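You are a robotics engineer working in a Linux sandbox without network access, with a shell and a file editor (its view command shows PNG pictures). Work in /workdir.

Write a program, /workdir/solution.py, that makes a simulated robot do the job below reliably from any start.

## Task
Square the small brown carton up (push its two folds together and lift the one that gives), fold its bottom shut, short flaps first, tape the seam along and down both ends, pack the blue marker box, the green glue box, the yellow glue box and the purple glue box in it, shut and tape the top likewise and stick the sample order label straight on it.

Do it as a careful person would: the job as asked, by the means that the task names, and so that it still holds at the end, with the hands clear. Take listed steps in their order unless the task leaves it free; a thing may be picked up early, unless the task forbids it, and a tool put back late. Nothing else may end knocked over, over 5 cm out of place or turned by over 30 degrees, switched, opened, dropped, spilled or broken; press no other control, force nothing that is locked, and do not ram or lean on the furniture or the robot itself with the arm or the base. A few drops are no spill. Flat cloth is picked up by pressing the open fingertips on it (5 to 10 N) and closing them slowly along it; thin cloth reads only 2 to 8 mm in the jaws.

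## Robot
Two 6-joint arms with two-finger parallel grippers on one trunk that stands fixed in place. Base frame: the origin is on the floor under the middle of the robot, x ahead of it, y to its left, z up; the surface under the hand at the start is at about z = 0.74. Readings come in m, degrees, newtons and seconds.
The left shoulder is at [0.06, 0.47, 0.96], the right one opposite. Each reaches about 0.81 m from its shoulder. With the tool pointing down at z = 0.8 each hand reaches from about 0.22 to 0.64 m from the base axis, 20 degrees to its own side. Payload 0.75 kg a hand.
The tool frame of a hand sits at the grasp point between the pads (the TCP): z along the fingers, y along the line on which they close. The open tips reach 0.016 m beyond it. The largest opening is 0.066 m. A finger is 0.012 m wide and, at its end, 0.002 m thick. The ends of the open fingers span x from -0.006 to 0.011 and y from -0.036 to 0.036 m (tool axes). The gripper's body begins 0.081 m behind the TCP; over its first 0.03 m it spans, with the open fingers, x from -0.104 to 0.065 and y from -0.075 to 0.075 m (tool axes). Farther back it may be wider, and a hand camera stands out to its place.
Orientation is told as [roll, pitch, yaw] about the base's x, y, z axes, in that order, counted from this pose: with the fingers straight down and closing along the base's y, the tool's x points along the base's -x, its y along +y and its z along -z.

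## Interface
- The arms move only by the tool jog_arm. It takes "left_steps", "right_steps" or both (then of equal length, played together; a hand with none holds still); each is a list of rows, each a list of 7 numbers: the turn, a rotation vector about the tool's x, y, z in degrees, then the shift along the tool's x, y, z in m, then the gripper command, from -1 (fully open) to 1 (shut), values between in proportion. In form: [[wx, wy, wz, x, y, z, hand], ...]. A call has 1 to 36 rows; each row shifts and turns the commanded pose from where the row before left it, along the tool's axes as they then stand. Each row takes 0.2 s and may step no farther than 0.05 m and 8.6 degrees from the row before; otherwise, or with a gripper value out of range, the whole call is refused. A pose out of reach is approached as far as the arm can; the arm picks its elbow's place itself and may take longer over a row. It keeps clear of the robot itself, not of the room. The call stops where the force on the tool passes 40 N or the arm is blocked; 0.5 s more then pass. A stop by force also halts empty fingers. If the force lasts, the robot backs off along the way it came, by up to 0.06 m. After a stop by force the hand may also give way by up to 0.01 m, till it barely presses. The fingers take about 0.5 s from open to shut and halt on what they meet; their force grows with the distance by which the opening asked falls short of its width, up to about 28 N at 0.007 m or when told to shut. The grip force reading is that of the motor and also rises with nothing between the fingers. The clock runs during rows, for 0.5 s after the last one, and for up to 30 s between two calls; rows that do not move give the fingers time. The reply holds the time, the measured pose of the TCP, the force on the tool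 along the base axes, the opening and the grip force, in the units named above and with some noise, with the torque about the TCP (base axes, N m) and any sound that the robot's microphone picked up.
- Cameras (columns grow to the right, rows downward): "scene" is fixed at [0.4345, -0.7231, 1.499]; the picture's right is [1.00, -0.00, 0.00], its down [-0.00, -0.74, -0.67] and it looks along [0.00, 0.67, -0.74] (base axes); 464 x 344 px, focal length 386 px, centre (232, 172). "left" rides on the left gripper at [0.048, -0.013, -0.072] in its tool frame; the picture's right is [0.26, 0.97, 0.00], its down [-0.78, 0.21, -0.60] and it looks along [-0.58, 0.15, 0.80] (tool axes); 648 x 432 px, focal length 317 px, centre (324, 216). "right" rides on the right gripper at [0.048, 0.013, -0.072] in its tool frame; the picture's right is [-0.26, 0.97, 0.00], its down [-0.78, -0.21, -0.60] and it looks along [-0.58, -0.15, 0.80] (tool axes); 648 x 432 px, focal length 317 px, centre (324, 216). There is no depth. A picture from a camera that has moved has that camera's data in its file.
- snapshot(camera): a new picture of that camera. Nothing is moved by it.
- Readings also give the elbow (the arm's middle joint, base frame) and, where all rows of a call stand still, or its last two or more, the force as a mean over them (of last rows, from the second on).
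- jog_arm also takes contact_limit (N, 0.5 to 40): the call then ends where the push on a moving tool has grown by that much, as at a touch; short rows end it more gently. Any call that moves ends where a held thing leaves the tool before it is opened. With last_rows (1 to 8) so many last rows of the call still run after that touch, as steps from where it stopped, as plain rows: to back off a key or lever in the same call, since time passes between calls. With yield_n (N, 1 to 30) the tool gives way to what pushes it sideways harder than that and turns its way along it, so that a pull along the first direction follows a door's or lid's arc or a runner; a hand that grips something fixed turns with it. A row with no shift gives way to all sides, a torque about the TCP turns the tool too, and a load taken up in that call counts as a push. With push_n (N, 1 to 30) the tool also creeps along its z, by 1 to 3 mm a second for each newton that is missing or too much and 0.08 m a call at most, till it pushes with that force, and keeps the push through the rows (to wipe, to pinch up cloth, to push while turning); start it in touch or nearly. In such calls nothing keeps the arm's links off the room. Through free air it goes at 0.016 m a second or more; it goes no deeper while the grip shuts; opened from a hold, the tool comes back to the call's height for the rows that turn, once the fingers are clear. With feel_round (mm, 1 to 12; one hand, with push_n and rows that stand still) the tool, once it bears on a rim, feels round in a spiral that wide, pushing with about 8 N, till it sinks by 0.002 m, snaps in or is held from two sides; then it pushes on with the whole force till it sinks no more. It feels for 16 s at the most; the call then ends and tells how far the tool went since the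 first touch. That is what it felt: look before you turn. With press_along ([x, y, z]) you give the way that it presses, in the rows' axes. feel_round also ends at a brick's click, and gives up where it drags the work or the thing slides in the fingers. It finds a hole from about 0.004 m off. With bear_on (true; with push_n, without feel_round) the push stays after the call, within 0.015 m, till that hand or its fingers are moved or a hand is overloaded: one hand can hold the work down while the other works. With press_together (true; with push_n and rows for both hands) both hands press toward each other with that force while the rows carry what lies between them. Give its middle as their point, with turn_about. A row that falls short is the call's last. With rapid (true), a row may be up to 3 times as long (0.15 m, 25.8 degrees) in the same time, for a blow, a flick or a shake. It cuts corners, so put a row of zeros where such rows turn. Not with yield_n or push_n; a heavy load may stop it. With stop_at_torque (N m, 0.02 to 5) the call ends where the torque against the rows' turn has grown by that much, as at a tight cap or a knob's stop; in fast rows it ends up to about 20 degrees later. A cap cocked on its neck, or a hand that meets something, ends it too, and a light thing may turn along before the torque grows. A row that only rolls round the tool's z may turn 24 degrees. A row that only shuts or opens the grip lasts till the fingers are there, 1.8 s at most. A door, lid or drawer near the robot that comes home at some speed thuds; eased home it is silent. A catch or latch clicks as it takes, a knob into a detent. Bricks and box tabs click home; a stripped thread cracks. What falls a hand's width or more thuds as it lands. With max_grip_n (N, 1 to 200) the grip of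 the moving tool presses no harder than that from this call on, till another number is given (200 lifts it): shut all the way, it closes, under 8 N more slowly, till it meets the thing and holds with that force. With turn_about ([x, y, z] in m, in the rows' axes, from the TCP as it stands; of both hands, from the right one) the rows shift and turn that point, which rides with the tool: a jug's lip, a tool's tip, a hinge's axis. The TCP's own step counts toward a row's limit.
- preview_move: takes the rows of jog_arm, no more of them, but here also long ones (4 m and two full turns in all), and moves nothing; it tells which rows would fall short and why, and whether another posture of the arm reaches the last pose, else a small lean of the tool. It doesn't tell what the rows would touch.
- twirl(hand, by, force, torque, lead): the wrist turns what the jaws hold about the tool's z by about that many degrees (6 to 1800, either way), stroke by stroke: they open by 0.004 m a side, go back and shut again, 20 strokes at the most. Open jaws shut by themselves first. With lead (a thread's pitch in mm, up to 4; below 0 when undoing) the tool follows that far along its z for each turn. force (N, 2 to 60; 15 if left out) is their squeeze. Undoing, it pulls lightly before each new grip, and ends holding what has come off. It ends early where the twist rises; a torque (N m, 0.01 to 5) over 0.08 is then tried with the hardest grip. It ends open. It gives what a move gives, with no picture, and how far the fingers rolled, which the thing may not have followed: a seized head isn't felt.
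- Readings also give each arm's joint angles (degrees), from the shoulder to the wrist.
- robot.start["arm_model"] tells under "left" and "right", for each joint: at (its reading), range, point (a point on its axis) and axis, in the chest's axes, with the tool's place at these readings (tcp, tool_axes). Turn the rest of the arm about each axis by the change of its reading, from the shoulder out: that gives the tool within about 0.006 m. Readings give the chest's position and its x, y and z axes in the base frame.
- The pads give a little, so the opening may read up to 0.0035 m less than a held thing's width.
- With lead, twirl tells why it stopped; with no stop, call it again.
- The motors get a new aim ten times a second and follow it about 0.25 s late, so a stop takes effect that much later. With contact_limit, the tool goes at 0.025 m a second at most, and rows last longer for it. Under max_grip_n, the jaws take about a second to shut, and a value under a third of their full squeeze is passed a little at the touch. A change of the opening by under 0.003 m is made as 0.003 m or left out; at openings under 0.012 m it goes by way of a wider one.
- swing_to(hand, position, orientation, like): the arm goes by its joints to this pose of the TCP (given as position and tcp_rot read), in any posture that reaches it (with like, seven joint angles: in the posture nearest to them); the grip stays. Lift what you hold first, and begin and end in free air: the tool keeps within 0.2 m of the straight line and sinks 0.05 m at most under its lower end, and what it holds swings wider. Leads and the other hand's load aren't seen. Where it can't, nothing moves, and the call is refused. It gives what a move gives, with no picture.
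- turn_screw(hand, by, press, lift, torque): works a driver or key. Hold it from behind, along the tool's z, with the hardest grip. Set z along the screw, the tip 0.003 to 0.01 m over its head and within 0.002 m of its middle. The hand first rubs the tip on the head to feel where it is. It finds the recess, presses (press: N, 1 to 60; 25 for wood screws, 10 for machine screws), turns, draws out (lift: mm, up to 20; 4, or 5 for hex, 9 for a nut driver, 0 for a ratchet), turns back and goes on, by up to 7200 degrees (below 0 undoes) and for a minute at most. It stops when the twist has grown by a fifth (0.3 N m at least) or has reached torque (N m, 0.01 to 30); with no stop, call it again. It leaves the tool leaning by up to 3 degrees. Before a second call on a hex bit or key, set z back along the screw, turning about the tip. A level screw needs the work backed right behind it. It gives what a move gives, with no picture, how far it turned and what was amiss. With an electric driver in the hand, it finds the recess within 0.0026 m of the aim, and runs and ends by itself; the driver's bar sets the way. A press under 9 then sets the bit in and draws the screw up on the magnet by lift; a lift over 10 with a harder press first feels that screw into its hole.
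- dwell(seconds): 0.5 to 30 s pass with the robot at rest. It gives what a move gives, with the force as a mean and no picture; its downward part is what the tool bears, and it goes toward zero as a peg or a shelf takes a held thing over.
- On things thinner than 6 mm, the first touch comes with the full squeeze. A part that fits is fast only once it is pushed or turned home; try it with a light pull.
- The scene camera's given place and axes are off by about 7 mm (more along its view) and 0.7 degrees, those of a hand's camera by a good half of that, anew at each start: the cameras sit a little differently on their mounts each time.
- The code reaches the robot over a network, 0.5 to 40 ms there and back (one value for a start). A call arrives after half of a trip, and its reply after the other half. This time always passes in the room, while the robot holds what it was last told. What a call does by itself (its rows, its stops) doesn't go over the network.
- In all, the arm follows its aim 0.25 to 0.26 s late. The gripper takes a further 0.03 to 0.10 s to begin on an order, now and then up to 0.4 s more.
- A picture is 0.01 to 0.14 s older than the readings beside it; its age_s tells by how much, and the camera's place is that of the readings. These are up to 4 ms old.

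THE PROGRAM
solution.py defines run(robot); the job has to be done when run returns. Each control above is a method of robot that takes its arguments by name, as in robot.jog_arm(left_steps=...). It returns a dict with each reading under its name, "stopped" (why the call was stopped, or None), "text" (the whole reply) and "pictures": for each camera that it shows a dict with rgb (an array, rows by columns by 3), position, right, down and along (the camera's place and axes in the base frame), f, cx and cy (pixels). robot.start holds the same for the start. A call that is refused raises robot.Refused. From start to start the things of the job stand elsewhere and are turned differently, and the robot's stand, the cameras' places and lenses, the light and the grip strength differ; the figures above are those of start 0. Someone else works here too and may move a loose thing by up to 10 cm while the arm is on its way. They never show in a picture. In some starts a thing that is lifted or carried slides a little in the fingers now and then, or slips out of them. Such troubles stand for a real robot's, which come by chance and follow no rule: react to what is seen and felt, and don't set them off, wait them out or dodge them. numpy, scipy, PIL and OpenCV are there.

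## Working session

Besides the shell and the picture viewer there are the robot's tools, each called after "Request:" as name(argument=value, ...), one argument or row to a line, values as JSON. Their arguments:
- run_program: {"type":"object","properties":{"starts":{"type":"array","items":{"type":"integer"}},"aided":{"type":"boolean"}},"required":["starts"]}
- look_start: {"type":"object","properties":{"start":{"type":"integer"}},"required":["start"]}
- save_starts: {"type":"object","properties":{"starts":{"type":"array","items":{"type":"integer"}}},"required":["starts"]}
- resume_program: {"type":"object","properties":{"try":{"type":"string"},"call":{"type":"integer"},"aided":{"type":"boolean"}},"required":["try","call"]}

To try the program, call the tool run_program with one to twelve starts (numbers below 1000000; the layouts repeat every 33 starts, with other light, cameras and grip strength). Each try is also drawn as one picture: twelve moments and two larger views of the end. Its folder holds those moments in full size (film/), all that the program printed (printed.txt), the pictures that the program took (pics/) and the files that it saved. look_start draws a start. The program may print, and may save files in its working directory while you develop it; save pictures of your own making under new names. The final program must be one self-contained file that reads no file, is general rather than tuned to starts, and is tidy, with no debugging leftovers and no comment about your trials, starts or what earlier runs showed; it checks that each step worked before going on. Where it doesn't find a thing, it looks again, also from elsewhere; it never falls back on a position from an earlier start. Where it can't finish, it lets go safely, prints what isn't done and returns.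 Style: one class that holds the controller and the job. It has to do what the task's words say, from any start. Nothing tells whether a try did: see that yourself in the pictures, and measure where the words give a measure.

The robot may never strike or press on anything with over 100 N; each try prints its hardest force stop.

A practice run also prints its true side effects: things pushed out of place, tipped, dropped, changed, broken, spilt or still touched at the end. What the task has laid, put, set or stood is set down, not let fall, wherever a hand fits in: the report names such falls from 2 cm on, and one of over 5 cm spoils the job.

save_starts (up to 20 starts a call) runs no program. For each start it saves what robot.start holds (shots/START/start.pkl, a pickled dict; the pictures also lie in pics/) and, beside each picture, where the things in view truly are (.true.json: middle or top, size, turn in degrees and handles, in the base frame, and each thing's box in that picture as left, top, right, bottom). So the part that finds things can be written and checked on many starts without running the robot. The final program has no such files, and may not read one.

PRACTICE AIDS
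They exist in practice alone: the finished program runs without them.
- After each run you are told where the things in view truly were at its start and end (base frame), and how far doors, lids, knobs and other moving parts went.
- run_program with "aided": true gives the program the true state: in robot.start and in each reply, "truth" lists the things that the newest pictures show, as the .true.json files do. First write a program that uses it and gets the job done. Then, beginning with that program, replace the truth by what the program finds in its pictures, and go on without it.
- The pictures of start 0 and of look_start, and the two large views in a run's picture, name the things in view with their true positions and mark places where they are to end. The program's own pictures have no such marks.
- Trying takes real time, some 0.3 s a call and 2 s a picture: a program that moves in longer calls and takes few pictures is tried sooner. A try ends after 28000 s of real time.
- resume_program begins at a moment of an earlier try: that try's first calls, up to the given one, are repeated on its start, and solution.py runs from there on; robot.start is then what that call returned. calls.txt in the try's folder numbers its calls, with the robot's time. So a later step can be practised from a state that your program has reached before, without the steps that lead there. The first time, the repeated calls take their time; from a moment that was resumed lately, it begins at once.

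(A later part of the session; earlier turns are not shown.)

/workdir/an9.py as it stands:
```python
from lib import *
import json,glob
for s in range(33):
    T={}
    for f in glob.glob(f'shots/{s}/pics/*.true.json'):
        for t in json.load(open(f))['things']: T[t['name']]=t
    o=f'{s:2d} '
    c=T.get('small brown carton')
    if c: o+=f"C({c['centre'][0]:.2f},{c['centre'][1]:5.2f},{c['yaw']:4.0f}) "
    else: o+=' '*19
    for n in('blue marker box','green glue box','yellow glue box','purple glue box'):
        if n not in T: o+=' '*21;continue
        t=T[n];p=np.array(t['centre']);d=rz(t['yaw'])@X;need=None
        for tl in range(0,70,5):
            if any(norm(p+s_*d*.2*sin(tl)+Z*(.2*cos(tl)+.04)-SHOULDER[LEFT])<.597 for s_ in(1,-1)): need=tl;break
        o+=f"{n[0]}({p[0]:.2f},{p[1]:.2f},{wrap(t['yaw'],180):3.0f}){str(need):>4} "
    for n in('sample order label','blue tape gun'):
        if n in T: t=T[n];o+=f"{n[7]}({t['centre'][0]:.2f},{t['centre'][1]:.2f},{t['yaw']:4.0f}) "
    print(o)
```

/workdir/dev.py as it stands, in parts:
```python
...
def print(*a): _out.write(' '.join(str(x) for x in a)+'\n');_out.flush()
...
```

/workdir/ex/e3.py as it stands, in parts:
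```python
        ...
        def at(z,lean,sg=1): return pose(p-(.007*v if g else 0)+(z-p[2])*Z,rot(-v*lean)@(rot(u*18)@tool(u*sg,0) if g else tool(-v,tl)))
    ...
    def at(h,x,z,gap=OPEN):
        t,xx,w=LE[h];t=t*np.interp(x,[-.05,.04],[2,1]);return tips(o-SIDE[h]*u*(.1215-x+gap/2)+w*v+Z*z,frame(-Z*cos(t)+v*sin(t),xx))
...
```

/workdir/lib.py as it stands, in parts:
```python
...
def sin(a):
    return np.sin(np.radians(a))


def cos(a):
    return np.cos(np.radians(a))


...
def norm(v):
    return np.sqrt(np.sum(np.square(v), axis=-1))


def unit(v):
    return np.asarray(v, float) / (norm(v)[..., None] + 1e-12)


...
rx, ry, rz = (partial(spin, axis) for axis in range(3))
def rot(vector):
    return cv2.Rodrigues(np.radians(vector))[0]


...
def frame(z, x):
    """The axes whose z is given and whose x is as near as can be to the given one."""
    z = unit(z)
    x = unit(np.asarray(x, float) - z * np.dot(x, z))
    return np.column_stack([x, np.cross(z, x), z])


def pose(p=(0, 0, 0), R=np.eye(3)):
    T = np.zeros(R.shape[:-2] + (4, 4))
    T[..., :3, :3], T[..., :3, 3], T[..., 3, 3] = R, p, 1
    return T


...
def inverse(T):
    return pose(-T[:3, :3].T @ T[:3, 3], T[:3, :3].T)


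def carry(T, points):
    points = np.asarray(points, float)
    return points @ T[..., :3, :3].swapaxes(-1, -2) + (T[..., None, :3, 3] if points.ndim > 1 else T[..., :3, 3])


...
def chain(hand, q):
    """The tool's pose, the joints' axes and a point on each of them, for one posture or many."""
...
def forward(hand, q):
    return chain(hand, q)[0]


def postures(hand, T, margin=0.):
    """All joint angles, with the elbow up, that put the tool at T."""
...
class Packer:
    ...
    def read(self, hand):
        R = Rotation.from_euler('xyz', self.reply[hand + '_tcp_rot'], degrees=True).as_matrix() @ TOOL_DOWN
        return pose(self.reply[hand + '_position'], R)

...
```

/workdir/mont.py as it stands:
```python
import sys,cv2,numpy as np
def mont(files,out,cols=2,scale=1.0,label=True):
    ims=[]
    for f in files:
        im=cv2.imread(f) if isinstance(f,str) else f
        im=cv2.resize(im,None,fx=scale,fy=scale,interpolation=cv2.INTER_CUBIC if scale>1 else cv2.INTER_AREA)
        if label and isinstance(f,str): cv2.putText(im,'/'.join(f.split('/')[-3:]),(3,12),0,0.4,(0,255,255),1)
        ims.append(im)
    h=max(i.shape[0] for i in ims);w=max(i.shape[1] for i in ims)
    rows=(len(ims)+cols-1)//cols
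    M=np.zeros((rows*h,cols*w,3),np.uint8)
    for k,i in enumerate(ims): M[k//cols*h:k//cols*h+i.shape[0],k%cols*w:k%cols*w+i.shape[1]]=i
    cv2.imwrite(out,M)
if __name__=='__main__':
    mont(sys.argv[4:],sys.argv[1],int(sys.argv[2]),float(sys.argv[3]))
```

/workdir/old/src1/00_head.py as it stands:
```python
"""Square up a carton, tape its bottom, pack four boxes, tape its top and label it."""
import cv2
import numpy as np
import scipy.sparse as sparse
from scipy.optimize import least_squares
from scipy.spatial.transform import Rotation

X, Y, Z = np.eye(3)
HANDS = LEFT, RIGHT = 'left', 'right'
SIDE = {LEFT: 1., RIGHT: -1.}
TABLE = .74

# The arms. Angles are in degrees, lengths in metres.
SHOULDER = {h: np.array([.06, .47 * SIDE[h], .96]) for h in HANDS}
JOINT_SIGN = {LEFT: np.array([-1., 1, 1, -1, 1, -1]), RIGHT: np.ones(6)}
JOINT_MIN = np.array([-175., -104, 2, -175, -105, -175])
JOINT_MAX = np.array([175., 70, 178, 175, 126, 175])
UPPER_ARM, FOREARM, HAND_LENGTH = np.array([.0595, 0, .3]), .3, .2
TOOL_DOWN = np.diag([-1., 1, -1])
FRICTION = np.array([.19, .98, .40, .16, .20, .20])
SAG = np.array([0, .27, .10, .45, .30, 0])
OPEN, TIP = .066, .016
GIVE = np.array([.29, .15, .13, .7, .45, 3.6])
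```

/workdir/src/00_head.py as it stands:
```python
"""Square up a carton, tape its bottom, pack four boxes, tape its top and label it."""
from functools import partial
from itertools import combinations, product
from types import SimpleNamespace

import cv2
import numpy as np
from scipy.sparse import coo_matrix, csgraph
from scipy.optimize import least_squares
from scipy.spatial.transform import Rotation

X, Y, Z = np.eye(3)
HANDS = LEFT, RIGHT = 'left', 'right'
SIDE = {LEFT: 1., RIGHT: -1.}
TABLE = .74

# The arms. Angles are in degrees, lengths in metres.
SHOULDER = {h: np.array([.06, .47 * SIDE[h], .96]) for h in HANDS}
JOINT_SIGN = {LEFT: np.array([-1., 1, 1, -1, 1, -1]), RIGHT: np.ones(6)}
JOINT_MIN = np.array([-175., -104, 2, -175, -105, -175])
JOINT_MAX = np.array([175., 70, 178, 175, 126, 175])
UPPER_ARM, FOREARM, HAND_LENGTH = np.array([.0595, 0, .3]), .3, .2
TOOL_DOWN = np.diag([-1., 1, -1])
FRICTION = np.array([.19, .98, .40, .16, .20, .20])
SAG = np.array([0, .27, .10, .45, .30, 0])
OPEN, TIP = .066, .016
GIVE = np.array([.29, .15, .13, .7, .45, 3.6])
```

```bash
cd /workdir && cat t_cal.py t_cal2.py ex/cal.py; python3 an9.py; ls shots/0 shots/0/pics; cat shots/0/pics/*scene*.true.json | head -150
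```

```text
from lib import *
import pickle,glob,time,sys
np.set_printoptions(precision=2,suppress=True,linewidth=200)
SIGMA=np.array([1.5,.7,.7,4,2,3,.004,.004,.004,.4,.4,.4])
def load(run):
    d=glob.glob('runs/'+run)[0];log,pics=pickle.load(open(d+'/log.pkl','rb'));V=[]
    for p in pics:
        if p['c']=='scene': continue
        h=p['c'];c=p['cam'];r=p['r']
        im=cv2.imread(glob.glob(d+f"/x{p['n']:04d}*png")[0] if glob.glob(d+f"/x{p['n']:04d}*png") else glob.glob(d+f"/x*{p['n']}_*png")[0])
        T=pose(r[h+'_position'],Rotation.from_euler('xyz',r[h+'_tcp_rot'],degrees=True).as_matrix()@TOOL_DOWN)
        V.append(SimpleNamespace(hand=h,q=np.delete(r[h+'_joint angles'],2),read=pose(c['position'],np.c_[c['right'],c['down'],c['along']]),tool=T,f=c['f'],centre=np.array([c['cx'],c['cy']])-.5,rgb=im[:,:,::-1]))
    sift=cv2.SIFT_create(contrastThreshold=.02,enable_precise_upscale=True)
    for h in HANDS:
        S=np.array([v.rgb.max(2) for v in V if v.hand==h],float);m=(np.percentile(S,60,axis=0)<80).astype(np.uint8)
        m=1-cv2.dilate(cv2.morphologyEx(m,cv2.MORPH_CLOSE,np.ones((25,25))),np.ones((11,11)))
        for v in V:
            if v.hand==h:
                k,d=sift.detectAndCompute(cv2.cvtColor(np.ascontiguousarray(v.rgb),cv2.COLOR_RGB2GRAY),m)
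                v.rays=np.c_[(np.array([x.pt for x in k])-v.centre)/v.f,np.ones(len(k))];v.keys=np.sqrt(d/d.sum(1,keepdims=True))
    return V
def tracks(views):
    first=np.cumsum([0]+[len(v.rays) for v in views]);links=[]
    for (i,a),(j,b) in combinations(enumerate(views),2):
        alike=a.keys@b.keys.T;best=alike.argmax(1);second,top=np.partition(alike,-2)[:,-2:].T
        ra,rb=unit(a.rays@a.read[:3,:3].T),unit(b.rays[best]@b.read[:3,:3].T)
        k=np.flatnonzero((alike.argmax(0)[best]==np.arange(len(best)))&(1-top<.6*(1-second))&(np.abs(np.cross(ra,rb)@unit(a.read[:3,3]-b.read[:3,3]))<.2))
        if len(k)>=12:
            good=cv2.findEssentialMat(a.rays[k,:2],b.rays[best[k],:2],np.eye(3),cv2.USAC_ACCURATE,.999,1/a.f)[1]
            if good is not None and good.sum()>=10:
                k=k[good.ravel()>0];links.append([first[i]+k,first[j]+best[k]])
    a,b=np.hstack(links)
    track=csgraph.connected_components(coo_matrix((np.ones(len(a)),(a,b)),shape=(first[-1],)*2),directed=False)[1]
    view=np.repeat(np.arange(len(views)),np.diff(first));keep=np.bincount(track)[track]>1
    return np.unique(track[keep],return_inverse=True)[1],view[keep],unit(np.vstack([v.rays for v in views])[keep])
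def camera(v,e):
    return forward(v.hand,v.q+e[:6])@inverse(forward(v.hand,v.q))@v.read@pose(e[6:9],rot(e[9:]))
def calibrate(views):
    track,view,rays=tracks(views);gather=coo_matrix((np.ones(len(track)),(track,np.arange(len(track))))).tocsr()
    def misses(x,weight):
        errors=dict(zip(HANDS,x.reshape(2,-1)*SIGMA));T=np.array([camera(v,errors[v.hand]) for v in views])[view]
        d,o=np.einsum('nij,nj->ni',T[:,:3,:3],rays),T[:,:3,3]
        across=(np.eye(3)-d[:,:,None]*d[:,None,:])*weight[:,None,None]**2
        points=np.linalg.solve((gather@across.reshape(-1,9)).reshape(-1,3,3)+1e-9*np.eye(3),(gather@(across@o[:,:,None])[:,:,0])[:,:,None])[:,:,0]
        return np.cross(unit(points[track]-o),d)*317,points
    x=np.zeros(24);weight=np.ones(len(track))
    for scale in np.r_[np.geomspace(30,.5,14),.5,.5]:
        weight=1/np.hypot(scale,norm(misses(x,weight)[0]))
        f=lambda x:np.r_[(misses(x,weight)[0]*weight[:,None]).ravel(),x]
        r=f(x);J=np.array([f(x+1e-3*e)-r for e in np.eye(24)]).T/1e-3
        x=x-np.linalg.solve(J.T@J,J.T@r)
    m,P=misses(x,weight)
    return dict(zip(HANDS,x.reshape(2,-1)*SIGMA)),np.median(norm(m)),len(track),np.linalg.inv(J.T@J),P
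def tool(d,a): return frame(d*sin(a)-Z*cos(a),-d*cos(a)-Z*sin(a))
def tests(h):
    s=SIDE[h];return np.array([postures(h,pose(p*np.array([1,s,1]),tool(d*np.array([1,s,1]),a)))[0] for p,d,a in(([.45,.15,.76],-Y,20),([.35,.3,.76],-Y,20),([.3,.05,.85],X,20),([.45,.05,.85],-Y,30),([.4,.1,.84],-Y,80))])
if __name__=='__main__':
  for run in ('014_start26','014_start19','014_start13'):
    V=load(run);t=time.time();ref,med,n,C,P=calibrate(V);print(run,med,n,time.time()-t,[ref[h]*np.r_[[1]*6,[1e3]*3,[1]*3] for h in HANDS],'table',np.percentile(P[(abs(P[:,2]-.74)<.004),2],50))
    for k,N in product(range(2),(6,9,12)):
        S=[v for h in HANDS for v in [v for v in V if v.hand==h][k::36//N]];t=time.time();e,med,n,C,P=calibrate(S)
        print('  ',N,'%.2f'%med,n,'%.1fs'%(time.time()-t),[np.abs((forward(h,tests(h)+e[h][:6])-forward(h,tests(h)+ref[h][:6]))[:,:3,3]).max(0)*1e3 for h in HANDS])
from t_cal import *
REF={'26':([1.2,.65,-.64,-4.02,.79,.34],[.92,.75,-.53,-2.2,-.06,2.63]),'19':([-1.29,-.39,.43,4.3,.79,-.45],[-.99,-.46,.57,3.06,.6,-.17]),'13':([2.36,.27,-.73,-5.26,-2.73,2.14],[-.9,-.46,-.03,.74,-.3,-3.09])}
def matches(views):
    out=[]
    for (i,a),(j,b) in combinations(enumerate(views),2):
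        alike=a.keys@b.keys.T;best=alike.argmax(1);second,top=np.partition(alike,-2)[:,-2:].T
        ra,rb=unit(a.rays@a.read[:3,:3].T),unit(b.rays[best]@b.read[:3,:3].T)
        k=np.flatnonzero((alike.argmax(0)[best]==np.arange(len(best)))&(1-top<.6*(1-second))&(np.abs(np.cross(ra,rb)@unit(a.read[:3,3]-b.read[:3,3]))<.2))
        if len(k)>=12:
            good=cv2.findEssentialMat(a.rays[k,:2],b.rays[best[k],:2],np.eye(3),cv2.USAC_ACCURATE,.999,1/a.f)[1]
            if good is not None and good.sum()>=10:
                k=k[good.ravel()>0];out.append((np.tile([i,j],(len(k),1)),unit(np.stack([a.rays[k],b.rays[best[k]]],1))))
    return map(np.concatenate,zip(*out))
def calibrate(views):
    pairs,rays=matches(views)
    def misses(x):
        errors=dict(zip(HANDS,x.reshape(2,-1)*SIGMA));T=np.array([camera(v,errors[v.hand]) for v in views])[pairs]
        d=np.einsum('nkij,nkj->nki',T[...,:3,:3],rays);base=unit(T[:,0,:3,3]-T[:,1,:3,3]);n=np.cross(base[:,None],d)
        return 317*np.sum(n[:,0]*d[:,1],1)/norm(n.reshape(-1,6))
    x=np.zeros(24)
    for scale in np.r_[np.geomspace(30,.5,12),[.5]*4]:
        m=misses(x);w=1/np.hypot(scale,m)
        J=np.array([misses(x+1e-3*e)-m for e in np.eye(24)]).T*1e3*w[:,None]
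        x=x-np.linalg.solve(J.T@J+np.eye(24),J.T@(m*w)+x)
    return dict(zip(HANDS,x.reshape(2,-1)*SIGMA)),np.median(abs(m)),len(m),np.linalg.inv(J.T@J+np.eye(24))
if __name__=='__main__':
  for run in ('014_start26','014_start19','014_start13'):
    V=load(run);t=time.time();ref,med,n,C=calibrate(V);R=dict(zip(HANDS,np.array(REF[run[-2:]])))
    df=lambda e,ref:[np.abs((forward(h,tests(h)+e[h][:6])-forward(h,tests(h)+ref[h][:6]))[:,:3,3]).max(0)*1e3 for h in HANDS]
    print(run,med,n,time.time()-t,[ref[h]*np.r_[[1]*6,[1e3]*3,[1]*3] for h in HANDS],df(ref,R))
    for k,N in product(range(2),(6,9,12)):
        S=[v for h in HANDS for v in [v for v in V if v.hand==h][k::36//N]];t=time.time();e,med,n,C=calibrate(S)
        print('  ',N,'%.2f'%med,n,'%.1fs'%(time.time()-t),df(e,ref))
def job(c):
    rng=np.random.default_rng(int(c.last['left_position'][0]*1e4))
    c.snap('scene');o=np.array(c.T['small brown carton']['centre']) if 'small brown carton' in c.T else np.array([.4,0,.74])
    park={h:min(ik(h,[.3,s*.5,1.1],rpy([0,0,0])),key=lambda x:np.abs(x-c.q(h)).sum()) for h,s in zip(HANDS,(1,-1))}
    c.play({h:jpath(c,h,park[h]) for h in HANDS})
    def ok(h,q):
        p,R,e,w=fk(h,q,True)
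        pts=[p,w,p-R[:,2]*.1,p-R[:,2]*.1-R[:,0]*.11]
        return all(x[2]>.87 and x[0]<o[0]+.1 and (x[0]>.27 or x[2]>1.0) for x in pts) and np.all(q>LO+8) and np.all(q<HI-8) and q[2]>25 and abs(q[4])>15
    for h,s in zip(HANDS,(1,-1)):
        q=park[h];n=0
        while n<36:
            p=np.array([rng.uniform(.3,.56),s*rng.uniform(-.1,.42),rng.uniform(.87,1.1)])
            tg=np.array([o[0]+rng.uniform(-.0,.3),o[1]+rng.uniform(-.25,.3),.74])
            d=unit(tg-p);x=rng.normal(size=3);A=frame(d,x);Rc=frame([-.58,s*.15,.8],[1,0,0]);R=A@Rc.T
            S=[x for x in ik(h,p,R) if np.abs(x-q).max()<100 and all(ok(h,q+(x-q)*t) for t in np.linspace(.1,1,10))]
            if not S: continue
            q=S[0];n+=1
            P=jpath(c,h,q);c.play({h:P+[P[-1]]*2});c.snap(h)
        up=c.cmd[h][0].copy();up[2]=max(up[2],1.05)
        c.play({h:jpath(c,h,park[h])})
    pickle.dump(c.T,open('T.pkl','wb'))
 0 C(0.32,-0.04, -93) b(0.56,0.23, 36)   0 g(0.30,0.33, 77)   0 y(0.40,0.19,-17)   0 p(0.44,0.33, -5)   0 o(0.51,-0.39, -82) 
 1 C(0.38,-0.06, -62) b(0.48,0.23,  1)   0 g(0.53,0.13, -4)   0 y(0.32,0.14, 34)   0 p(0.27,0.33,-35)   0 o(0.52,-0.43, -94) 
 2 C(0.33, 0.07, -77) b(0.55,0.36,-89)   0 g(0.43,0.45,-89)   0 y(0.38,0.30, -9)   0 p(0.31,0.49, -6)   0 o(0.38,-0.29, -98) 
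 3 C(0.33,-0.04, -75) b(0.47,0.41, 49)   0 g(0.58,0.00, 27)None y(0.27,0.21, 21)   0 p(0.28,0.36, 49)   0 o(0.48,-0.38, -81) 
 4                    b(0.54,0.17, 76)   0 g(0.38,0.21,-44)   0 y(0.25,0.18, 62)   0 p(0.36,0.35, 30)   0 o(0.41,-0.39, -80) 
 5                    b(0.62,0.38,-80)   0 g(0.55,0.03,-62)  25 y(0.32,0.30, 77)   0 p(0.27,0.46, 16)   0 o(0.39,-0.28, -86) 
 6 C(0.31,-0.01, -79) b(0.54,0.17,-84)   0 g(0.48,0.43, 70)   0 y(0.33,0.20,-54)   0 p(0.31,0.34,-74)   0 o(0.44,-0.35, -83) 
 7 C(0.38, 0.12, -90) b(0.52,0.30,-13)   0 g(0.53,0.50, -8)   0 y(0.35,0.32,-32)   0 p(0.38,0.45, 72)   0 o(0.47,-0.26, -90) 
 8 C(0.48, 0.07, -90) b(0.57,0.28, -1)   0 g(0.54,0.40, 59)   0 y(0.34,0.27,-48)   0 p(0.35,0.45, 67)   0 o(0.57,-0.31, -90) 
 9 C(0.38, 0.07, -90) b(0.52,0.25, 11)   0 g(0.56,0.35,  7)   0 y(0.23,0.34, 79)   0 p(0.38,0.40,  3)   0 o(0.47,-0.31, -90) 
10 C(0.51,-0.01, -90) b(0.58,0.21, 23)   0 g(0.38,0.30,-11)   0 y(0.36,0.18, 53)   0 p(0.32,-0.04,-84)   0 o(0.48,-0.38,-103) 
11 C(0.45, 0.02, -76) b(0.48,0.22, 28)   0 g(0.40,0.38, 55)   0 y(0.31,0.23,-27)   0 p(0.58,0.46,-32)   0 o(0.52,-0.33, -96) 
12 C(0.48, 0.03, -90) b(0.48,0.42, 32)   0 g(0.66,0.23,-87)  50 y(0.47,0.23, 70)   0 p(0.33,0.34,-61)   0 o(0.57,-0.36, -90) 
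13 C(0.48, 0.07, -90) b(0.53,0.26,-21)   0 g(0.65,0.40, 89)   0 y(0.41,0.48,-47)   0 p(0.54,0.45,-77)   0 o(0.57,-0.31, -90) 
14 C(0.34,-0.06, -99) b(0.54,0.09, 76)  20 g(0.32,0.30,-16)   0 y(0.31,0.15,-23)   0 p(0.53,0.34,-82)   0 o(0.50,-0.38, -84) 
15 C(0.41, 0.04, -75) b(0.64,0.13,-18)  25 g(0.69,0.39, 13)  15 y(0.39,0.25,-76)   0 p(0.49,0.46,-69)   0 o(0.63,-0.34, -66) 
16 C(0.39, 0.01, -86) b(0.51,0.25, 17)   0 g(0.46,0.40,-76)   0 y(0.35,0.19,  1)   0 p(0.25,0.35, 68)   0 o(0.45,-0.39, -77) 
17 C(0.48, 0.03, -90) b(0.67,0.21,-71)  35 g(0.52,0.35,-73)   0 y(0.65,0.37, 76)   0 p(0.39,0.36,-45)   0 o(0.57,-0.36, -90) 
18 C(0.46,-0.09,-108) b(0.49,0.14,-14)   0 g(0.50,0.26,  5)   0 y(0.33,0.15, 62)   0 p(0.33,0.30, 59)   0 o(0.59,-0.38,-125) 
19 C(0.50, 0.06, -90) b(0.60,0.36,-74)   0 g(0.49,0.50, 82)   0 y(0.52,0.24,  3)   0 p(0.46,0.32,  6)   0 o(0.69,-0.28, -75) 
20 C(0.38, 0.11, -89) b(0.53,0.31,-22)   0 g(0.51,0.43,-23)   0 y(0.48,0.54,-37)   0 p(0.29,0.34, 33)   0 o(0.36,-0.25, -93) 
21 C(0.38,-0.03, -90) b(0.55,0.14, 23)   0 g(0.47,0.36,-11)   0 y(0.29,0.21,-56)   0 p(0.28,0.33,-12)   0 o(0.47,-0.41, -90) 
22 C(0.38, 0.12, -90) b(0.54,0.32, 88)   0 g(0.47,0.52,-72)   0 y(0.44,0.33,-37)   0 p(0.24,0.46,-61)   0 o(0.47,-0.26, -90) 
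23 C(0.47,-0.03,-102) b(0.49,0.22,-41)   0 g(0.49,0.46, 14)   0 y(0.32,0.19, 57)   0 p(0.35,0.38, 86)   0 o(0.62,-0.34,-103) 
24 C(0.36,-0.01, -78) b(0.41,0.41, 31)   0 g(0.60,0.20,-88)  10 y(0.34,0.20, 84)   0 p(0.24,0.26, 62)   0 o(0.51,-0.34, -79) 
25 C(0.33,-0.02, -84) b(0.56,0.13, -2)   5 g(0.57,0.33, 41)   0 y(0.42,0.23,-90)   0 p(0.37,0.36,-50)   0 o(0.54,-0.38,-114) 
26 C(0.48,-0.05, -84) b(0.68,0.21,-24)  25 g(0.72,0.33, 36)  40 y(0.54,0.17, 86)   0 p(0.56,0.35, -4)   0 o(0.64,-0.39, -79) 
27                    b(0.43,0.39,-24)   0 g(0.55,0.19, 57)   0 y(0.44,0.17,-69)   0 p(0.27,0.22,  3)   0 o(0.49,-0.40, -92) 
28 C(0.35, 0.03, -85) b(0.60,0.27, 49)   0 g(0.58,0.12, 89)  20 y(0.41,0.27, 19)   0 p(0.48,0.43, 58)   0 o(0.37,-0.33,-104) 
29 C(0.33, 0.06, -96) b(0.45,0.27, -3)   0 g(0.48,0.41,-78)   0 y(0.25,0.27, 74)   0 p(0.36,0.40, 13)   0 o(0.51,-0.29, -80) 
30 C(0.43, 0.03, -90) b(0.51,0.43, 20)   0 g(0.30,0.27, 68)   0 y(0.44,0.22,-54)   0 p(0.32,0.39,-31)   0 o(0.53,-0.36, -90) 
31 C(0.38, 0.03, -90) b(0.55,0.20,  2)   0 g(0.54,0.28,  7)   0 y(0.31,0.23,  0)   0 p(0.42,0.35, 71)   0 o(0.47,-0.36, -90) 
32 C(0.47, 0.05,-123) b(0.56,0.26, -4)   0 g(0.54,0.35, 33)   0 y(0.32,0.27,-43)   0 p(0.41,0.47, 44)   0 o(0.56,-0.29, -91) 
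shots/0:
pics
start.pkl

shots/0/pics:
000_left.json
000_left.png
000_left.true.json
000_right.json
000_right.png
000_right.true.json
000_scene.json
000_scene.png
000_scene.true.json
{"time_s": 0.0, "things": [{"name": "small brown carton", "centre": [0.323, -0.036, 0.742], "size": [0.24, 0.101, 0.004], "yaw": -93.0, "tilt": 0, "foot_top_z": [0.74, 0.743]}, {"name": "blue marker box", "centre": [0.556, 0.23, 0.76], "size": [0.14, 0.04, 0.04], "yaw": 36.0, "tilt": 0, "foot_top_z": [0.74, 0.78], "box": [247, 86, 291, 119]}, {"name": "small brown carton inside", "top": [0.278, -0.034, 0.828], "size": [0.228, 0.158], "yaw": -93.0}, {"name": "green glue box", "centre": [0.3, 0.333, 0.761], "size": [0.102, 0.042, 0.042], "yaw": 77.0, "tilt": 0, "foot_top_z": [0.74, 0.782], "box": [177, 68, 199, 98]}, {"name": "yellow glue box", "centre": [0.402, 0.186, 0.754], "size": [0.11, 0.053, 0.028], "yaw": -17.0, "tilt": 0, "foot_top_z": [0.74, 0.768], "box": [198, 101, 239, 126]}, {"name": "purple glue box", "centre": [0.444, 0.334, 0.754], "size": [0.11, 0.053, 0.028], "yaw": -5.0, "tilt": 0, "foot_top_z": [0.74, 0.768], "box": [215, 75, 250, 93]}, {"name": "sample order label", "centre": [0.513, -0.393, 0.815], "size": [0.076, 0.114, 0.0], "yaw": -82.0, "tilt": 0, "foot_top_z": [0.814, 0.816], "box": [238, 263, 305, 309]}, {"name": "small brown carton back wall", "centre": [0.314, -0.206, 0.752], "moves": "turns", "axis": [-1.0, 0.05, 0.0], "pivot": [0.308, -0.326, 0.75], "now": 178.0, "shut_open": [90.0, 0.0], "box": [146, 182, 205, 271]}, {"name": "small brown carton left wall", "centre": [0.324, -0.001, 0.749], "moves": "turns", "axis": [-1.0, 0.05, 0.0], "pivot": [0.32, -0.086, 0.75], "now": 2.0, "shut_open": [90.0, 0.0], "box": [166, 138, 209, 183]}, {"name": "small brown carton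 back top flap", "centre": [0.408, -0.211, 0.752], "handles": [[0.443, -0.212, 0.752]], "moves": "turns", "axis": [0.05, 1.0, 0.0], "pivot": [0.365, -0.209, 0.752], "now": 0.0, "shut_open": [90.0, 0.0], "box": [194, 184, 238, 271]}, {"name": "small brown carton front top flap", "centre": [0.416, -0.041, 0.742], "handles": [[0.451, -0.043, 0.742]], "moves": "turns", "axis": [-0.05, -1.0, 0.0], "pivot": [0.373, -0.039, 0.742], "now": 0.0, "shut_open": [90.0, 0.0], "box": [205, 141, 240, 200]}, {"name": "small brown carton left top flap", "centre": [0.414, -0.006, 0.749], "handles": [[0.449, -0.007, 0.749]], "moves": "turns", "axis": [0.05, 1.0, -0.03], "pivot": [0.371, -0.004, 0.749], "now": 0.0, "shut_open": [90.0, 0.0], "box": [203, 140, 239, 184]}, {"name": "small brown carton back bottom flap", "centre": [0.221, -0.201, 0.752], "handles": [[0.184, -0.239, 0.752]], "moves": "turns", "axis": [-0.05, -1.0, 0.0], "pivot": [0.264, -0.204, 0.752], "now": 0.0, "shut_open": [90.0, 0.0], "box": [107, 182, 164, 267]}, {"name": "small brown carton right wall", "centre": [0.313, -0.241, 0.745], "moves": "turns", "axis": [-1.0, 0.05, 0.0], "pivot": [0.317, -0.156, 0.743], "now": 2.0, "shut_open": [90.0, 0.0], "box": [148, 269, 191, 271]}, {"name": "small brown carton front bottom flap", "centre": [0.229, -0.032, 0.742], "handles": [[0.196, 0.009, 0.742]], "moves": "turns", "axis": [0.05, 1.0, 0.0], "pivot": [0.272, -0.034, 0.742], "now": 0.0, "shut_open": [90.0, 0.0], "box": [132, 139, 164, 183]}, {"name": "small brown carton left bottom flap", "centre": [0.235, 0.003, 0.749], "handles": [[0.199, -0.022, 0.75]], "moves": "turns", "axis": [-0.05, -1.0, 0.03], "pivot": [0.278, 0.001, 0.749], "now": 0.0, "shut_open": [90.0, 0.0], "box": [133, 138, 176, 182]}]}
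```

```bash
cd /workdir && python3 mont.py v/a.png 3 1 shots/26/pics/000_scene.png shots/3/pics/000_scene.png shots/10/pics/000_scene.png shots/26/pics/000_left.png shots/26/pics/000_right.png shots/10/pics/000_right.png; ls runs/064_start26 | head -80; cat shots/3/pics/000_scene.json; cat t_cal3.py
```

```text
calls.txt
film
film.png
log.pkl
out.txt
pics
printed.txt
solution.py
x0226_scene_.png
x0227_scene_.png
x0236_scene_.png
x0240_scene_.png
x0241_scene_.png
x0250_scene_.png
x0254_scene_.png
x0255_scene_.png
x0267_scene_.png
x0271_scene_.png
x0272_scene_.png
x0281_scene_.png
x0285_scene_.png
x0287_left_.png
x0288_scene_.png
x0293_scene_.png
x0295_scene_.png
x0298_scene_.png
x0303_scene_.png
x0305_scene_.png
x0312_scene_.png
x0313_right_.png
x0316_right_.png
x0320_right_.png
x0322_scene_.png
x0323_right_.png
x0324_scene_.png
x0327_scene_.png
x0328_right_.png
x0332_scene_.png
x0333_right_.png
x0336_scene_.png
x0338_scene_.png
x0340_scene_.png
x0343_scene_.png
x0348_scene_.png
{"position": [0.4036, 0.8337, 1.4471], "right": [-0.9995, -0.0308, 0.0], "down": [-0.0214, 0.6949, -0.7188], "along": [0.0222, -0.7184, -0.6952], "f": 425.4, "cx": 232.0, "cy": 172.0, "age_s": 0.092}from t_cal2 import *
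def torque(h,q):
    T,axes,o=chain(h,q);w=o[3]+.08*T[:3,2]
    return np.sum(axes*np.cross(w-o,-9.81*Z),1)
def solve(views,pairs,rays,sig,x=None,table=0):
    n=len(sig);G=[torque(v.hand,v.q) for v in views]
    Q=np.array([v.q for v in views]);rel=np.array([inverse(forward(v.hand,v.q))@v.read for v in views]);H=np.array([v.hand for v in views]);G=np.array(G)
    def cams(x):
        T=np.zeros((len(views),4,4))
        for h,e in zip(HANDS,x.reshape(2,-1)*sig):
            k=H==h;dq=e[:6]+G[k]*np.array([0,e[12],e[13],e[14],e[15],0])
            T[k]=forward(h,Q[k]+dq)@rel[k]@pose(e[6:9],rot(e[9:12]))
        return T
    def misses(x,z=False):
        T=cams(x)[pairs];o=T[...,:3,3]
        d=np.einsum('nkij,nkj->nki',T[...,:3,:3],rays);b=o[:,1]-o[:,0];nn=np.cross(unit(b)[:,None],d)
        m=317*np.sum(nn[:,0]*d[:,1],1)/norm(nn.reshape(-1,6))
        c=np.cross(d[:,0],d[:,1]);P=o[:,0]+d[:,0]*(np.sum(np.cross(b,d[:,1])*c,1)/np.sum(c*c,1))[:,None]
        return (m,P,norm(c)) if z else m
    scales=np.r_[np.geomspace(30,.5,10),[.5]*4] if x is None else [.5]*6
    x=np.zeros(2*n) if x is None else x
    for scale in scales:
        m=misses(x);w=1/np.hypot(scale,m)
        J=np.array([misses(x+1e-3*e)-misses(x-1e-3*e) for e in np.eye(2*n)]).T*500*w[:,None]
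        x=x-np.linalg.solve(J.T@J+np.eye(2*n),J.T@(m*w)+x)
    m,P,par=misses(x,True);k=(abs(m)<.5)&(par>.25)&(P[:,0]>.3)&(P[:,0]<.7)&(abs(P[:,1])<.5)&(abs(P[:,2]-.74)<.012)
    A=np.c_[np.ones(k.sum()),P[k,0]-.45,P[k,1]];pl=least_squares(lambda p:A@p-P[k,2]+.74,np.zeros(3),loss='cauchy',f_scale=.001).x
    print('  cost %.0f med %.3f'%(np.log1p((m/.5)**2).sum(),np.median(abs(m))),'table n',k.sum(),pl*[1e3,1e3,1e3])
    for e in x.reshape(2,-1)*sig: print('    ',e*np.r_[[1]*6,[1e3]*3,[1]*7])
    return x
if __name__=='__main__':
  for run in ('014_start26','014_start19','014_start13'):
    V=load(run);pairs,rays=matches(V);k=np.random.default_rng(0).permutation(len(pairs))[:15000];pairs,rays=pairs[k],rays[k];print(run)
    x=solve(V,pairs,rays,np.r_[SIGMA,[1e-6]*4]);x=x.reshape(2,-1);x[:,12:]=0;solve(V,pairs,rays,np.r_[SIGMA,[.5]*4],x.ravel())
```

View /workdir/v/a.png

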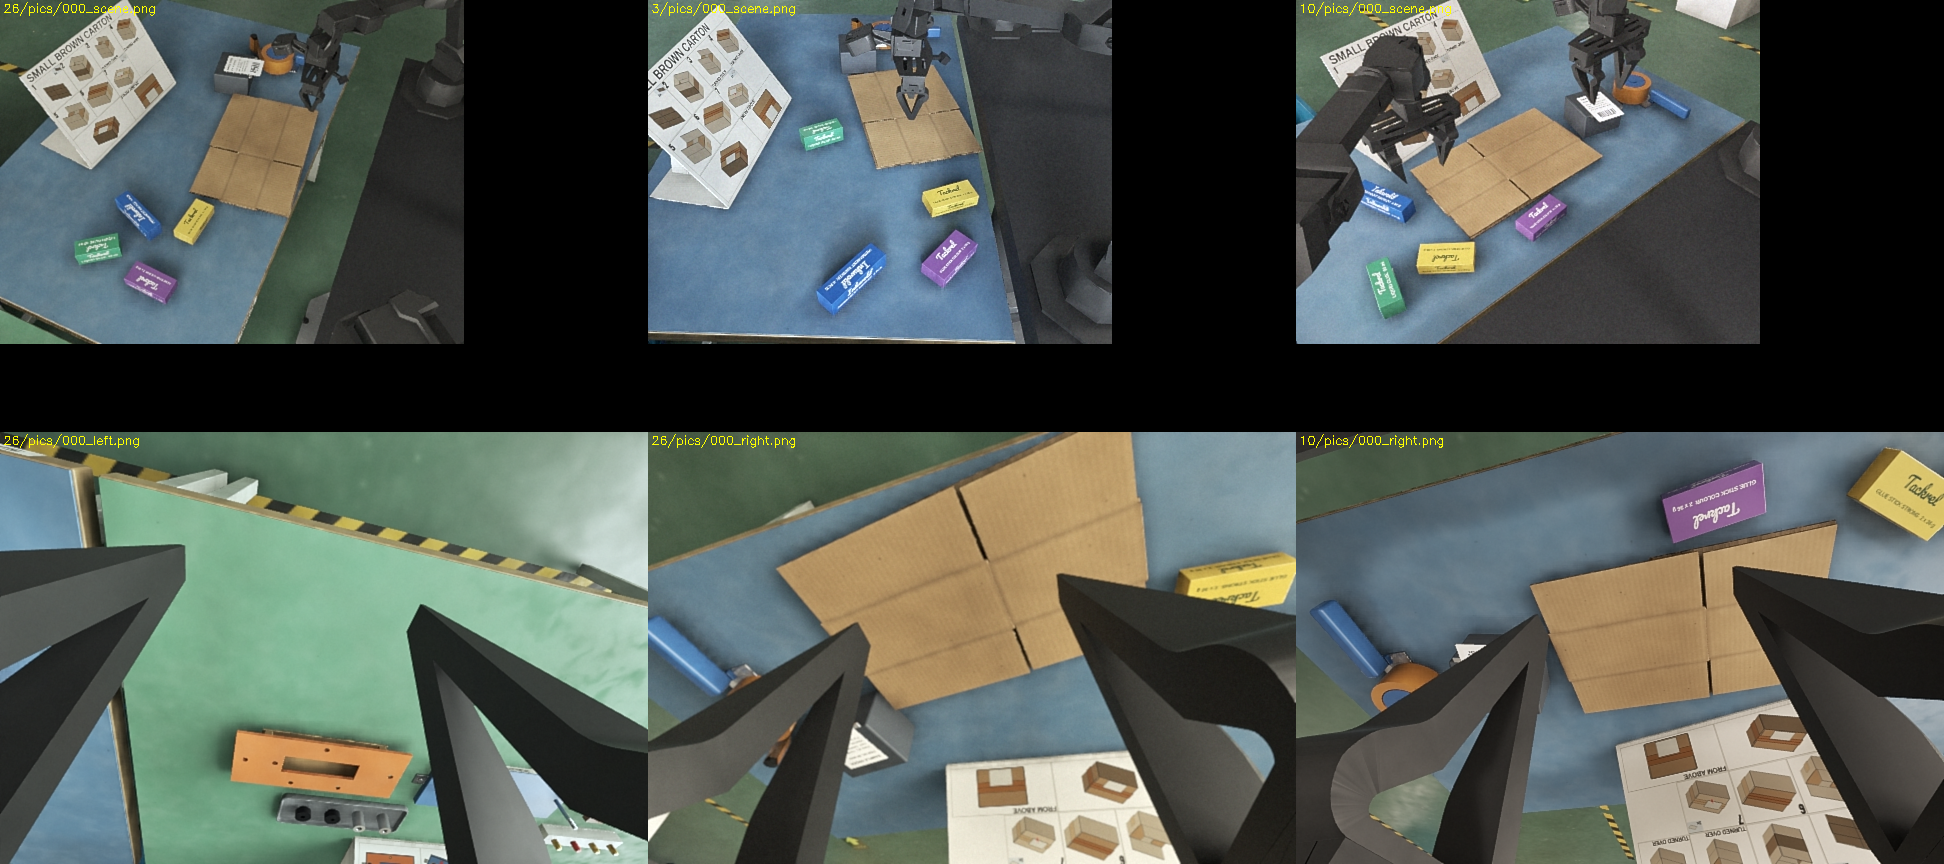

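```bash
cd /workdir
cat >> src/00_head.py <<'E'

# Spheres that fill a hand, in the tool's axes: x, y, z, radius, and the jaw that they ride on.
HAND_SPHERES = np.array([(0, jaw * y, z, r, jaw) for jaw in (-1, 1) for y, z, r in (
    (.001, .011, .005), (.004, -.003, .009), (.008, -.022, .015), (.013, -.052, .024))]
    + [(0, y, -.093, .023, 0) for y in (-.058, -.02, .02, .058)]
    + [(.042, y, -.094, .024, 0) for y in (-.012, .012)]
    + [(x, 0, -.125, .033, 0) for x in (-.045, -.083)] + [(0, 0, z, .037, 0) for z in (-.13, -.17, -.21)])
FINGERS = 8
CUBE = np.array(list(product((-.5, .5), repeat=3)))
E
cat > src/06_solid.py <<'E'


# ---- Solids


def cuboid(T, size, centre=(0, 0, 0)):
    return carry(T, CUBE * size + centre)


def beads(corners, spacing=.03):
    """Points that fill a cuboid."""
    edges = corners[[4, 2, 1]] - corners[0]
    return corners[0] + np.array(list(product(*(np.linspace(0, 1, int(n) + 2) for n in norm(edges) / spacing)))) @ edges


def distance(points, cuboids):
    """From each point to the nearest of the cuboids."""
    cuboids = np.asarray(cuboids)
    edges = cuboids[:, [4, 2, 1]] - cuboids[:, :1]
    axes, middles = unit(edges), cuboids.mean(1)[:, None]
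    out = np.abs(points @ axes.reshape(-1, 3).T - np.sum(axes * middles, -1).ravel()) - norm(edges).ravel() / 2
    return norm(np.maximum(out, 0).reshape(*points.shape[:-1], -1, 3)).min(-1)


def spheres(hand, q, gap=OPEN, held=np.zeros((0, 3))):
    """Centres and radii of spheres that fill the hand, what it holds and, as the last eight, the arm."""
    T, _, origins = chain(hand, q)
    shoulder, elbow, wrist = (origins[..., k, None, :] for k in (1, 2, 3))
    share = np.array([[.0], [.25], [.5], [.72]])
    own = np.vstack([HAND_SPHERES[:, :3] + HAND_SPHERES[:, 4:] * gap / 2 * Y, held])
    return (np.concatenate([carry(T, own), shoulder + share * (elbow - shoulder), elbow + share * (wrist - elbow)], -2),
            np.r_[HAND_SPHERES[:, 3], np.zeros(len(held)), [.045] * 4, [.035] * 4])


def between(a, b):
    """The least distance between two sets of spheres."""
    return (norm(a[0][..., :, None, :] - b[0][..., None, :, :]) - a[1][:, None] - b[1]).min((-1, -2))
E
python3 mk.py lib && cat > t_design.py <<'E'
from lib import *
np.set_printoptions(precision=1,suppress=True,linewidth=200)
rng=np.random.default_rng(1);h=RIGHT
CAMR=pose([.048,.013,-.072],frame([-.58,-.15,.8],[-.26,.97,0]))
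SIG=np.array([1.5,.7,.7,4,2,3,.004,.004,.004,.4,.4,.4])
def safe(Q):
    P,r=spheres(h,Q);n=len(HAND_SPHERES)
    ok=((P[...,2]-r>.875)&(P[...,0]+r<.60)&(P[...,1]+r<-.035)).all(-1)&((P[...,:n,2]-r[:n]>.9)|(P[...,:n,0]>.28)).all(-1)&(P[...,:n,1]>-.66).all(-1)
    return ok&(between((P[...,:n-3,:],r[:n-3]),(P[...,-8:,:],r[-8:]))>.03)
def cand(eye,at,roll):
    T=pose(eye,frame(at-eye,X+.01*Y)@rz(roll))@inverse(CAMR)
    return [q for q in postures(h,T,8) if abs(q[4])>15 and safe(q)]
C=[]
while len(C)<2500:
    eye=rng.uniform([.2,-.55,.95],[.55,-.08,1.25]);at=rng.uniform([.45,-.25,.74],[.75,.2,.8])
    C+=cand(eye,at,rng.uniform(0,360))
C=np.array(C);print(C.min(0),C.max(0),(C[:,4]<0).mean())
def tool(d,a): return frame(d*sin(a)-Z*cos(a),-d*cos(a)-Z*sin(a))
W=[q for p,d,a in(([.45,-.15,.76],Y,20),([.35,-.3,.76],Y,20),([.3,-.05,.85],X,20),([.45,-.05,.85],Y,30),([.4,-.1,.84],Y,80),([.5,-.5,.77],-X,-40),([.55,-.35,.81],X,70)) for q in postures(h,pose(p,tool(d,a)))]
JW=np.vstack([np.array([(forward(h,q+1e-3*e*SIG[:6])-forward(h,q))[:3,3]*1e3 for e in np.eye(6)]).T for q in W])
def info(q):
    T0=forward(h,q)@CAMR;J=[]
    for e in np.eye(19)*1e-3:
        x=e[:12]*SIG;T=pose(e[12:15],rot(e[15:18]*50))@forward(h,q+x[:6])@CAMR@pose(x[6:9],rot(x[9:]));T[:3,3]*=1+e[18]
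        D=inverse(T0)@T;J.append(np.r_[D[:3,3]/.0007,np.degrees([D[2,1],D[0,2],D[1,0]])/.08]*1e3)
    J=np.array(J);return J@J.T
I=np.array([info(q) for q in C])
# overviews
fix=[]
for eye,at in(([.40,-.42,1.2],[.46,-.46,.74]),([.33,-.2,1.2],[.40,-.12,.74]),([.30,-.36,1.16],[.62,-.33,.74])):
    o=[q for r in range(0,360,10) for q in cand(np.array(eye),np.array(at),r)];fix.append(min(o,key=lambda q:abs(q[3])+abs(q[5]-q[0])));print(fix[-1])
I0=np.diag([1.]*12+[1e-3]*7)+sum(info(q) for q in fix)
score=lambda M:np.sqrt(np.einsum('ai,...ij,aj->...',JW,np.linalg.inv(M)[...,:6,:6],JW)/len(W))*1e3
def tour(S):
    N=np.vstack([fix[0],S]);D=np.abs(N[:,None]-N).max(-1)
    for i,j in combinations(range(len(N)),2):
        if not safe(np.linspace(N[i],N[j],14)).all(): D[i,j]=D[j,i]=1e4
    best=None
    for _ in range(300):
        o=list(rng.permutation(range(1,len(N))));L=lambda o:D[[0]+o,o+[0]].sum()
        for _ in range(3):
            for i,j in combinations(range(len(o)+1),2):
                n=o[:i]+o[i:j][::-1]+o[j:]
                if L(n)<L(o): o=n
        if best is None or L(o)<best[0]: best=L(o),o
    return best[0],N[[0]+best[1]]
for trial in range(4):
    k=rng.choice(len(C),600);sel=list(k[:8])
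    for _ in range(3):
        for i in range(8):
            M=I0+sum(I[j] for n,j in enumerate(sel) if n!=i);s=score(M+I[k]);s[np.isin(k,sel[:i]+sel[i+1:])]=9e9;sel[i]=k[s.argmin()]
    L,N=tour(np.vstack([fix[1:],C[sel]]));print(score(I0+I[sel].sum(0)),score(I0+I[rng.choice(len(C),8)].sum(0)),L);print(np.round(N).astype(int).tolist())
E
time python3 t_design.py
```

```text
[ -62.8  -71.1   44.1 -166.8  -97.  -167. ] [ 86.   38.2 159.1 167.  111.8 166.9] 0.4168
[ -8.    3.3  80.9  28.9 105.2  50. ]
[ 30.5  14.   67.6  33.3 109.   39.9]
[ 12.5 -12.9  99.9  14.5  87.8  13.3]
12.64598258185276 12.667825821392041 1244.8437540005723
[[-8, 3, 81, 29, 105, 50], [-63, -53, 151, 88, 96, 74], [-50, -53, 148, 84, 85, 102], [79, -26, 157, 83, -68, 164], [77, -27, 133, 118, -88, 161], [44, 22, 51, 166, -71, 46], [69, -11, 152, 60, -58, 116], [-32, -58, 150, -87, -84, -101], [13, -13, 100, 14, 88, 13], [-39, -45, 146, 36, 75, -129], [31, 14, 68, 33, 109, 40]]
12.645979217254713 12.666175751772105 1245.7043912938664
[[-8, 3, 81, 29, 105, 50], [-63, -53, 151, 88, 96, 74], [80, -2, 132, 93, -58, 73], [63, -6, 150, 98, -65, -153], [-54, -56, 143, -109, -77, -67], [31, 26, 51, -138, -84, -149], [-31, -49, 146, 38, 74, -127], [32, 19, 51, 1, 86, -100], [76, -50, 135, -55, 80, -55], [13, -13, 100, 14, 88, 13], [31, 14, 68, 33, 109, 40]]
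12.645812514812595 12.674958765326911 1190.343762334532
[[-8, 3, 81, 29, 105, 50], [-50, -53, 148, 84, 85, 102], [77, -27, 133, 118, -88, 161], [-31, -43, 143, -135, -67, 23], [28, 24, 77, -98, -44, -118], [-63, -53, 151, -92, -96, -106], [74, -19, 155, -127, 51, -43], [80, -49, 145, -70, 59, -54], [32, 22, 44, -18, 98, -77], [13, -13, 100, 14, 88, 13], [31, 14, 68, 33, 109, 40]]
12.64648347301089 12.669823021242703 20741.712929590984
[[-8, 3, 81, 29, 105, 50], [31, 14, 68, 33, 109, 40], [13, -13, 100, 14, 88, 13], [79, -5, 93, -60, 102, -46], [-27, -50, 156, 47, 46, -154], [20, 33, 45, -114, -84, -96], [-31, -49, 146, -142, -74, 53], [74, -19, 155, 53, -51, 137], [74, -3, 147, 76, -61, 111], [-32, -58, 150, 93, 84, 79], [-56, -30, 158, 85, 99, 34]]
real	0m8.721s
user	0m8.375s
sys	0m0.181s
```

```bash
cd /workdir && python3 - <<'E'
s=open('t_design.py').read()
s=s.replace("J=np.array(J);return J@J.T","J=np.array(J);M=J@J.T;return A.T@M@A+B.T@M@B")
s=s.replace("def info(q):","A=np.eye(31)[np.r_[:12,24:31]];B=np.eye(31)[12:]*np.r_[[1]*12,1,-1,1,-1,1,-1,1][:,None]\ndef info(q):")
s=s.replace("[1.]*12+[1e-3]*7","[1.]*24+[1e-3]*7")
s=s.replace("k=rng.choice(len(C),600)","k=rng.choice(np.flatnonzero((C[:,4]>(0 if trial<3 else -200))&(np.abs(C[:,5])<150)&(C[:,0]>-45)&(C[:,0]<70)),400)")
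open('t_design.py','w').write(s)
E
time python3 t_design.py
```

```text
[ -62.8  -71.1   44.1 -166.8  -97.  -167. ] [ 86.   38.2 159.1 167.  111.8 166.9] 0.4168
[ -8.    3.3  80.9  28.9 105.2  50. ]
[ 30.5  14.   67.6  33.3 109.   39.9]
[ 12.5 -12.9  99.9  14.5  87.8  13.3]
0.5361003628024965 0.8132533644314589 764.3338773827965
[[-8, 3, 81, 29, 105, 50], [13, -13, 100, 14, 88, 13], [31, 14, 68, 33, 109, 40], [62, -10, 107, -14, 62, 72], [62, -48, 153, -111, 40, -62], [65, 9, 120, -100, 53, -111], [68, -5, 105, -57, 57, -76], [29, 36, 66, 5, 71, -92], [-31, -49, 146, 38, 74, -127], [-34, -35, 155, 90, 92, 12], [-22, 30, 89, 92, 106, 67]]
0.5259768436562235 0.8688390280694811 912.0020741222427
[[-8, 3, 81, 29, 105, 50], [-14, -54, 156, 100, 50, 50], [-42, -41, 138, 83, 70, 122], [-22, 30, 89, 92, 106, 67], [31, 14, 68, 33, 109, 40], [13, -13, 100, 14, 88, 13], [69, -4, 87, -46, 66, -80], [44, 22, 51, -14, 71, -134], [67, 1, 130, -132, 31, -112], [70, -11, 148, -132, 51, -13], [65, -14, 123, -41, 31, 137]]
0.5248914761511914 0.6635703289346391 694.2337726799706
[[-8, 3, 81, 29, 105, 50], [-35, -27, 154, 85, 57, 115], [-42, -41, 138, 83, 70, 122], [-14, 25, 68, 87, 106, 68], [31, 14, 68, 33, 109, 40], [13, -13, 100, 14, 88, 13], [29, 36, 66, 5, 71, -92], [65, 12, 87, -58, 88, -87], [65, -38, 139, -91, 22, -133], [70, -8, 130, -121, 30, -111], [68, -18, 132, -41, 45, -3]]
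0.5146900819130337 0.9092763243206472 1018.8642920313864
[[-8, 3, 81, 29, 105, 50], [13, -13, 100, 14, 88, 13], [68, -40, 130, 122, -25, 58], [70, 5, 120, 101, -63, 80], [-32, -58, 150, -87, -84, -101], [-37, 2, 136, -91, -90, -108], [59, 27, 96, -90, 66, -90], [29, 36, 66, 5, 71, -92], [-39, -45, 146, 36, 75, -129], [67, -1, 112, -30, 60, 13], [31, 14, 68, 33, 109, 40]]
real	0m9.572s
user	0m9.495s
sys	0m0.236s
```

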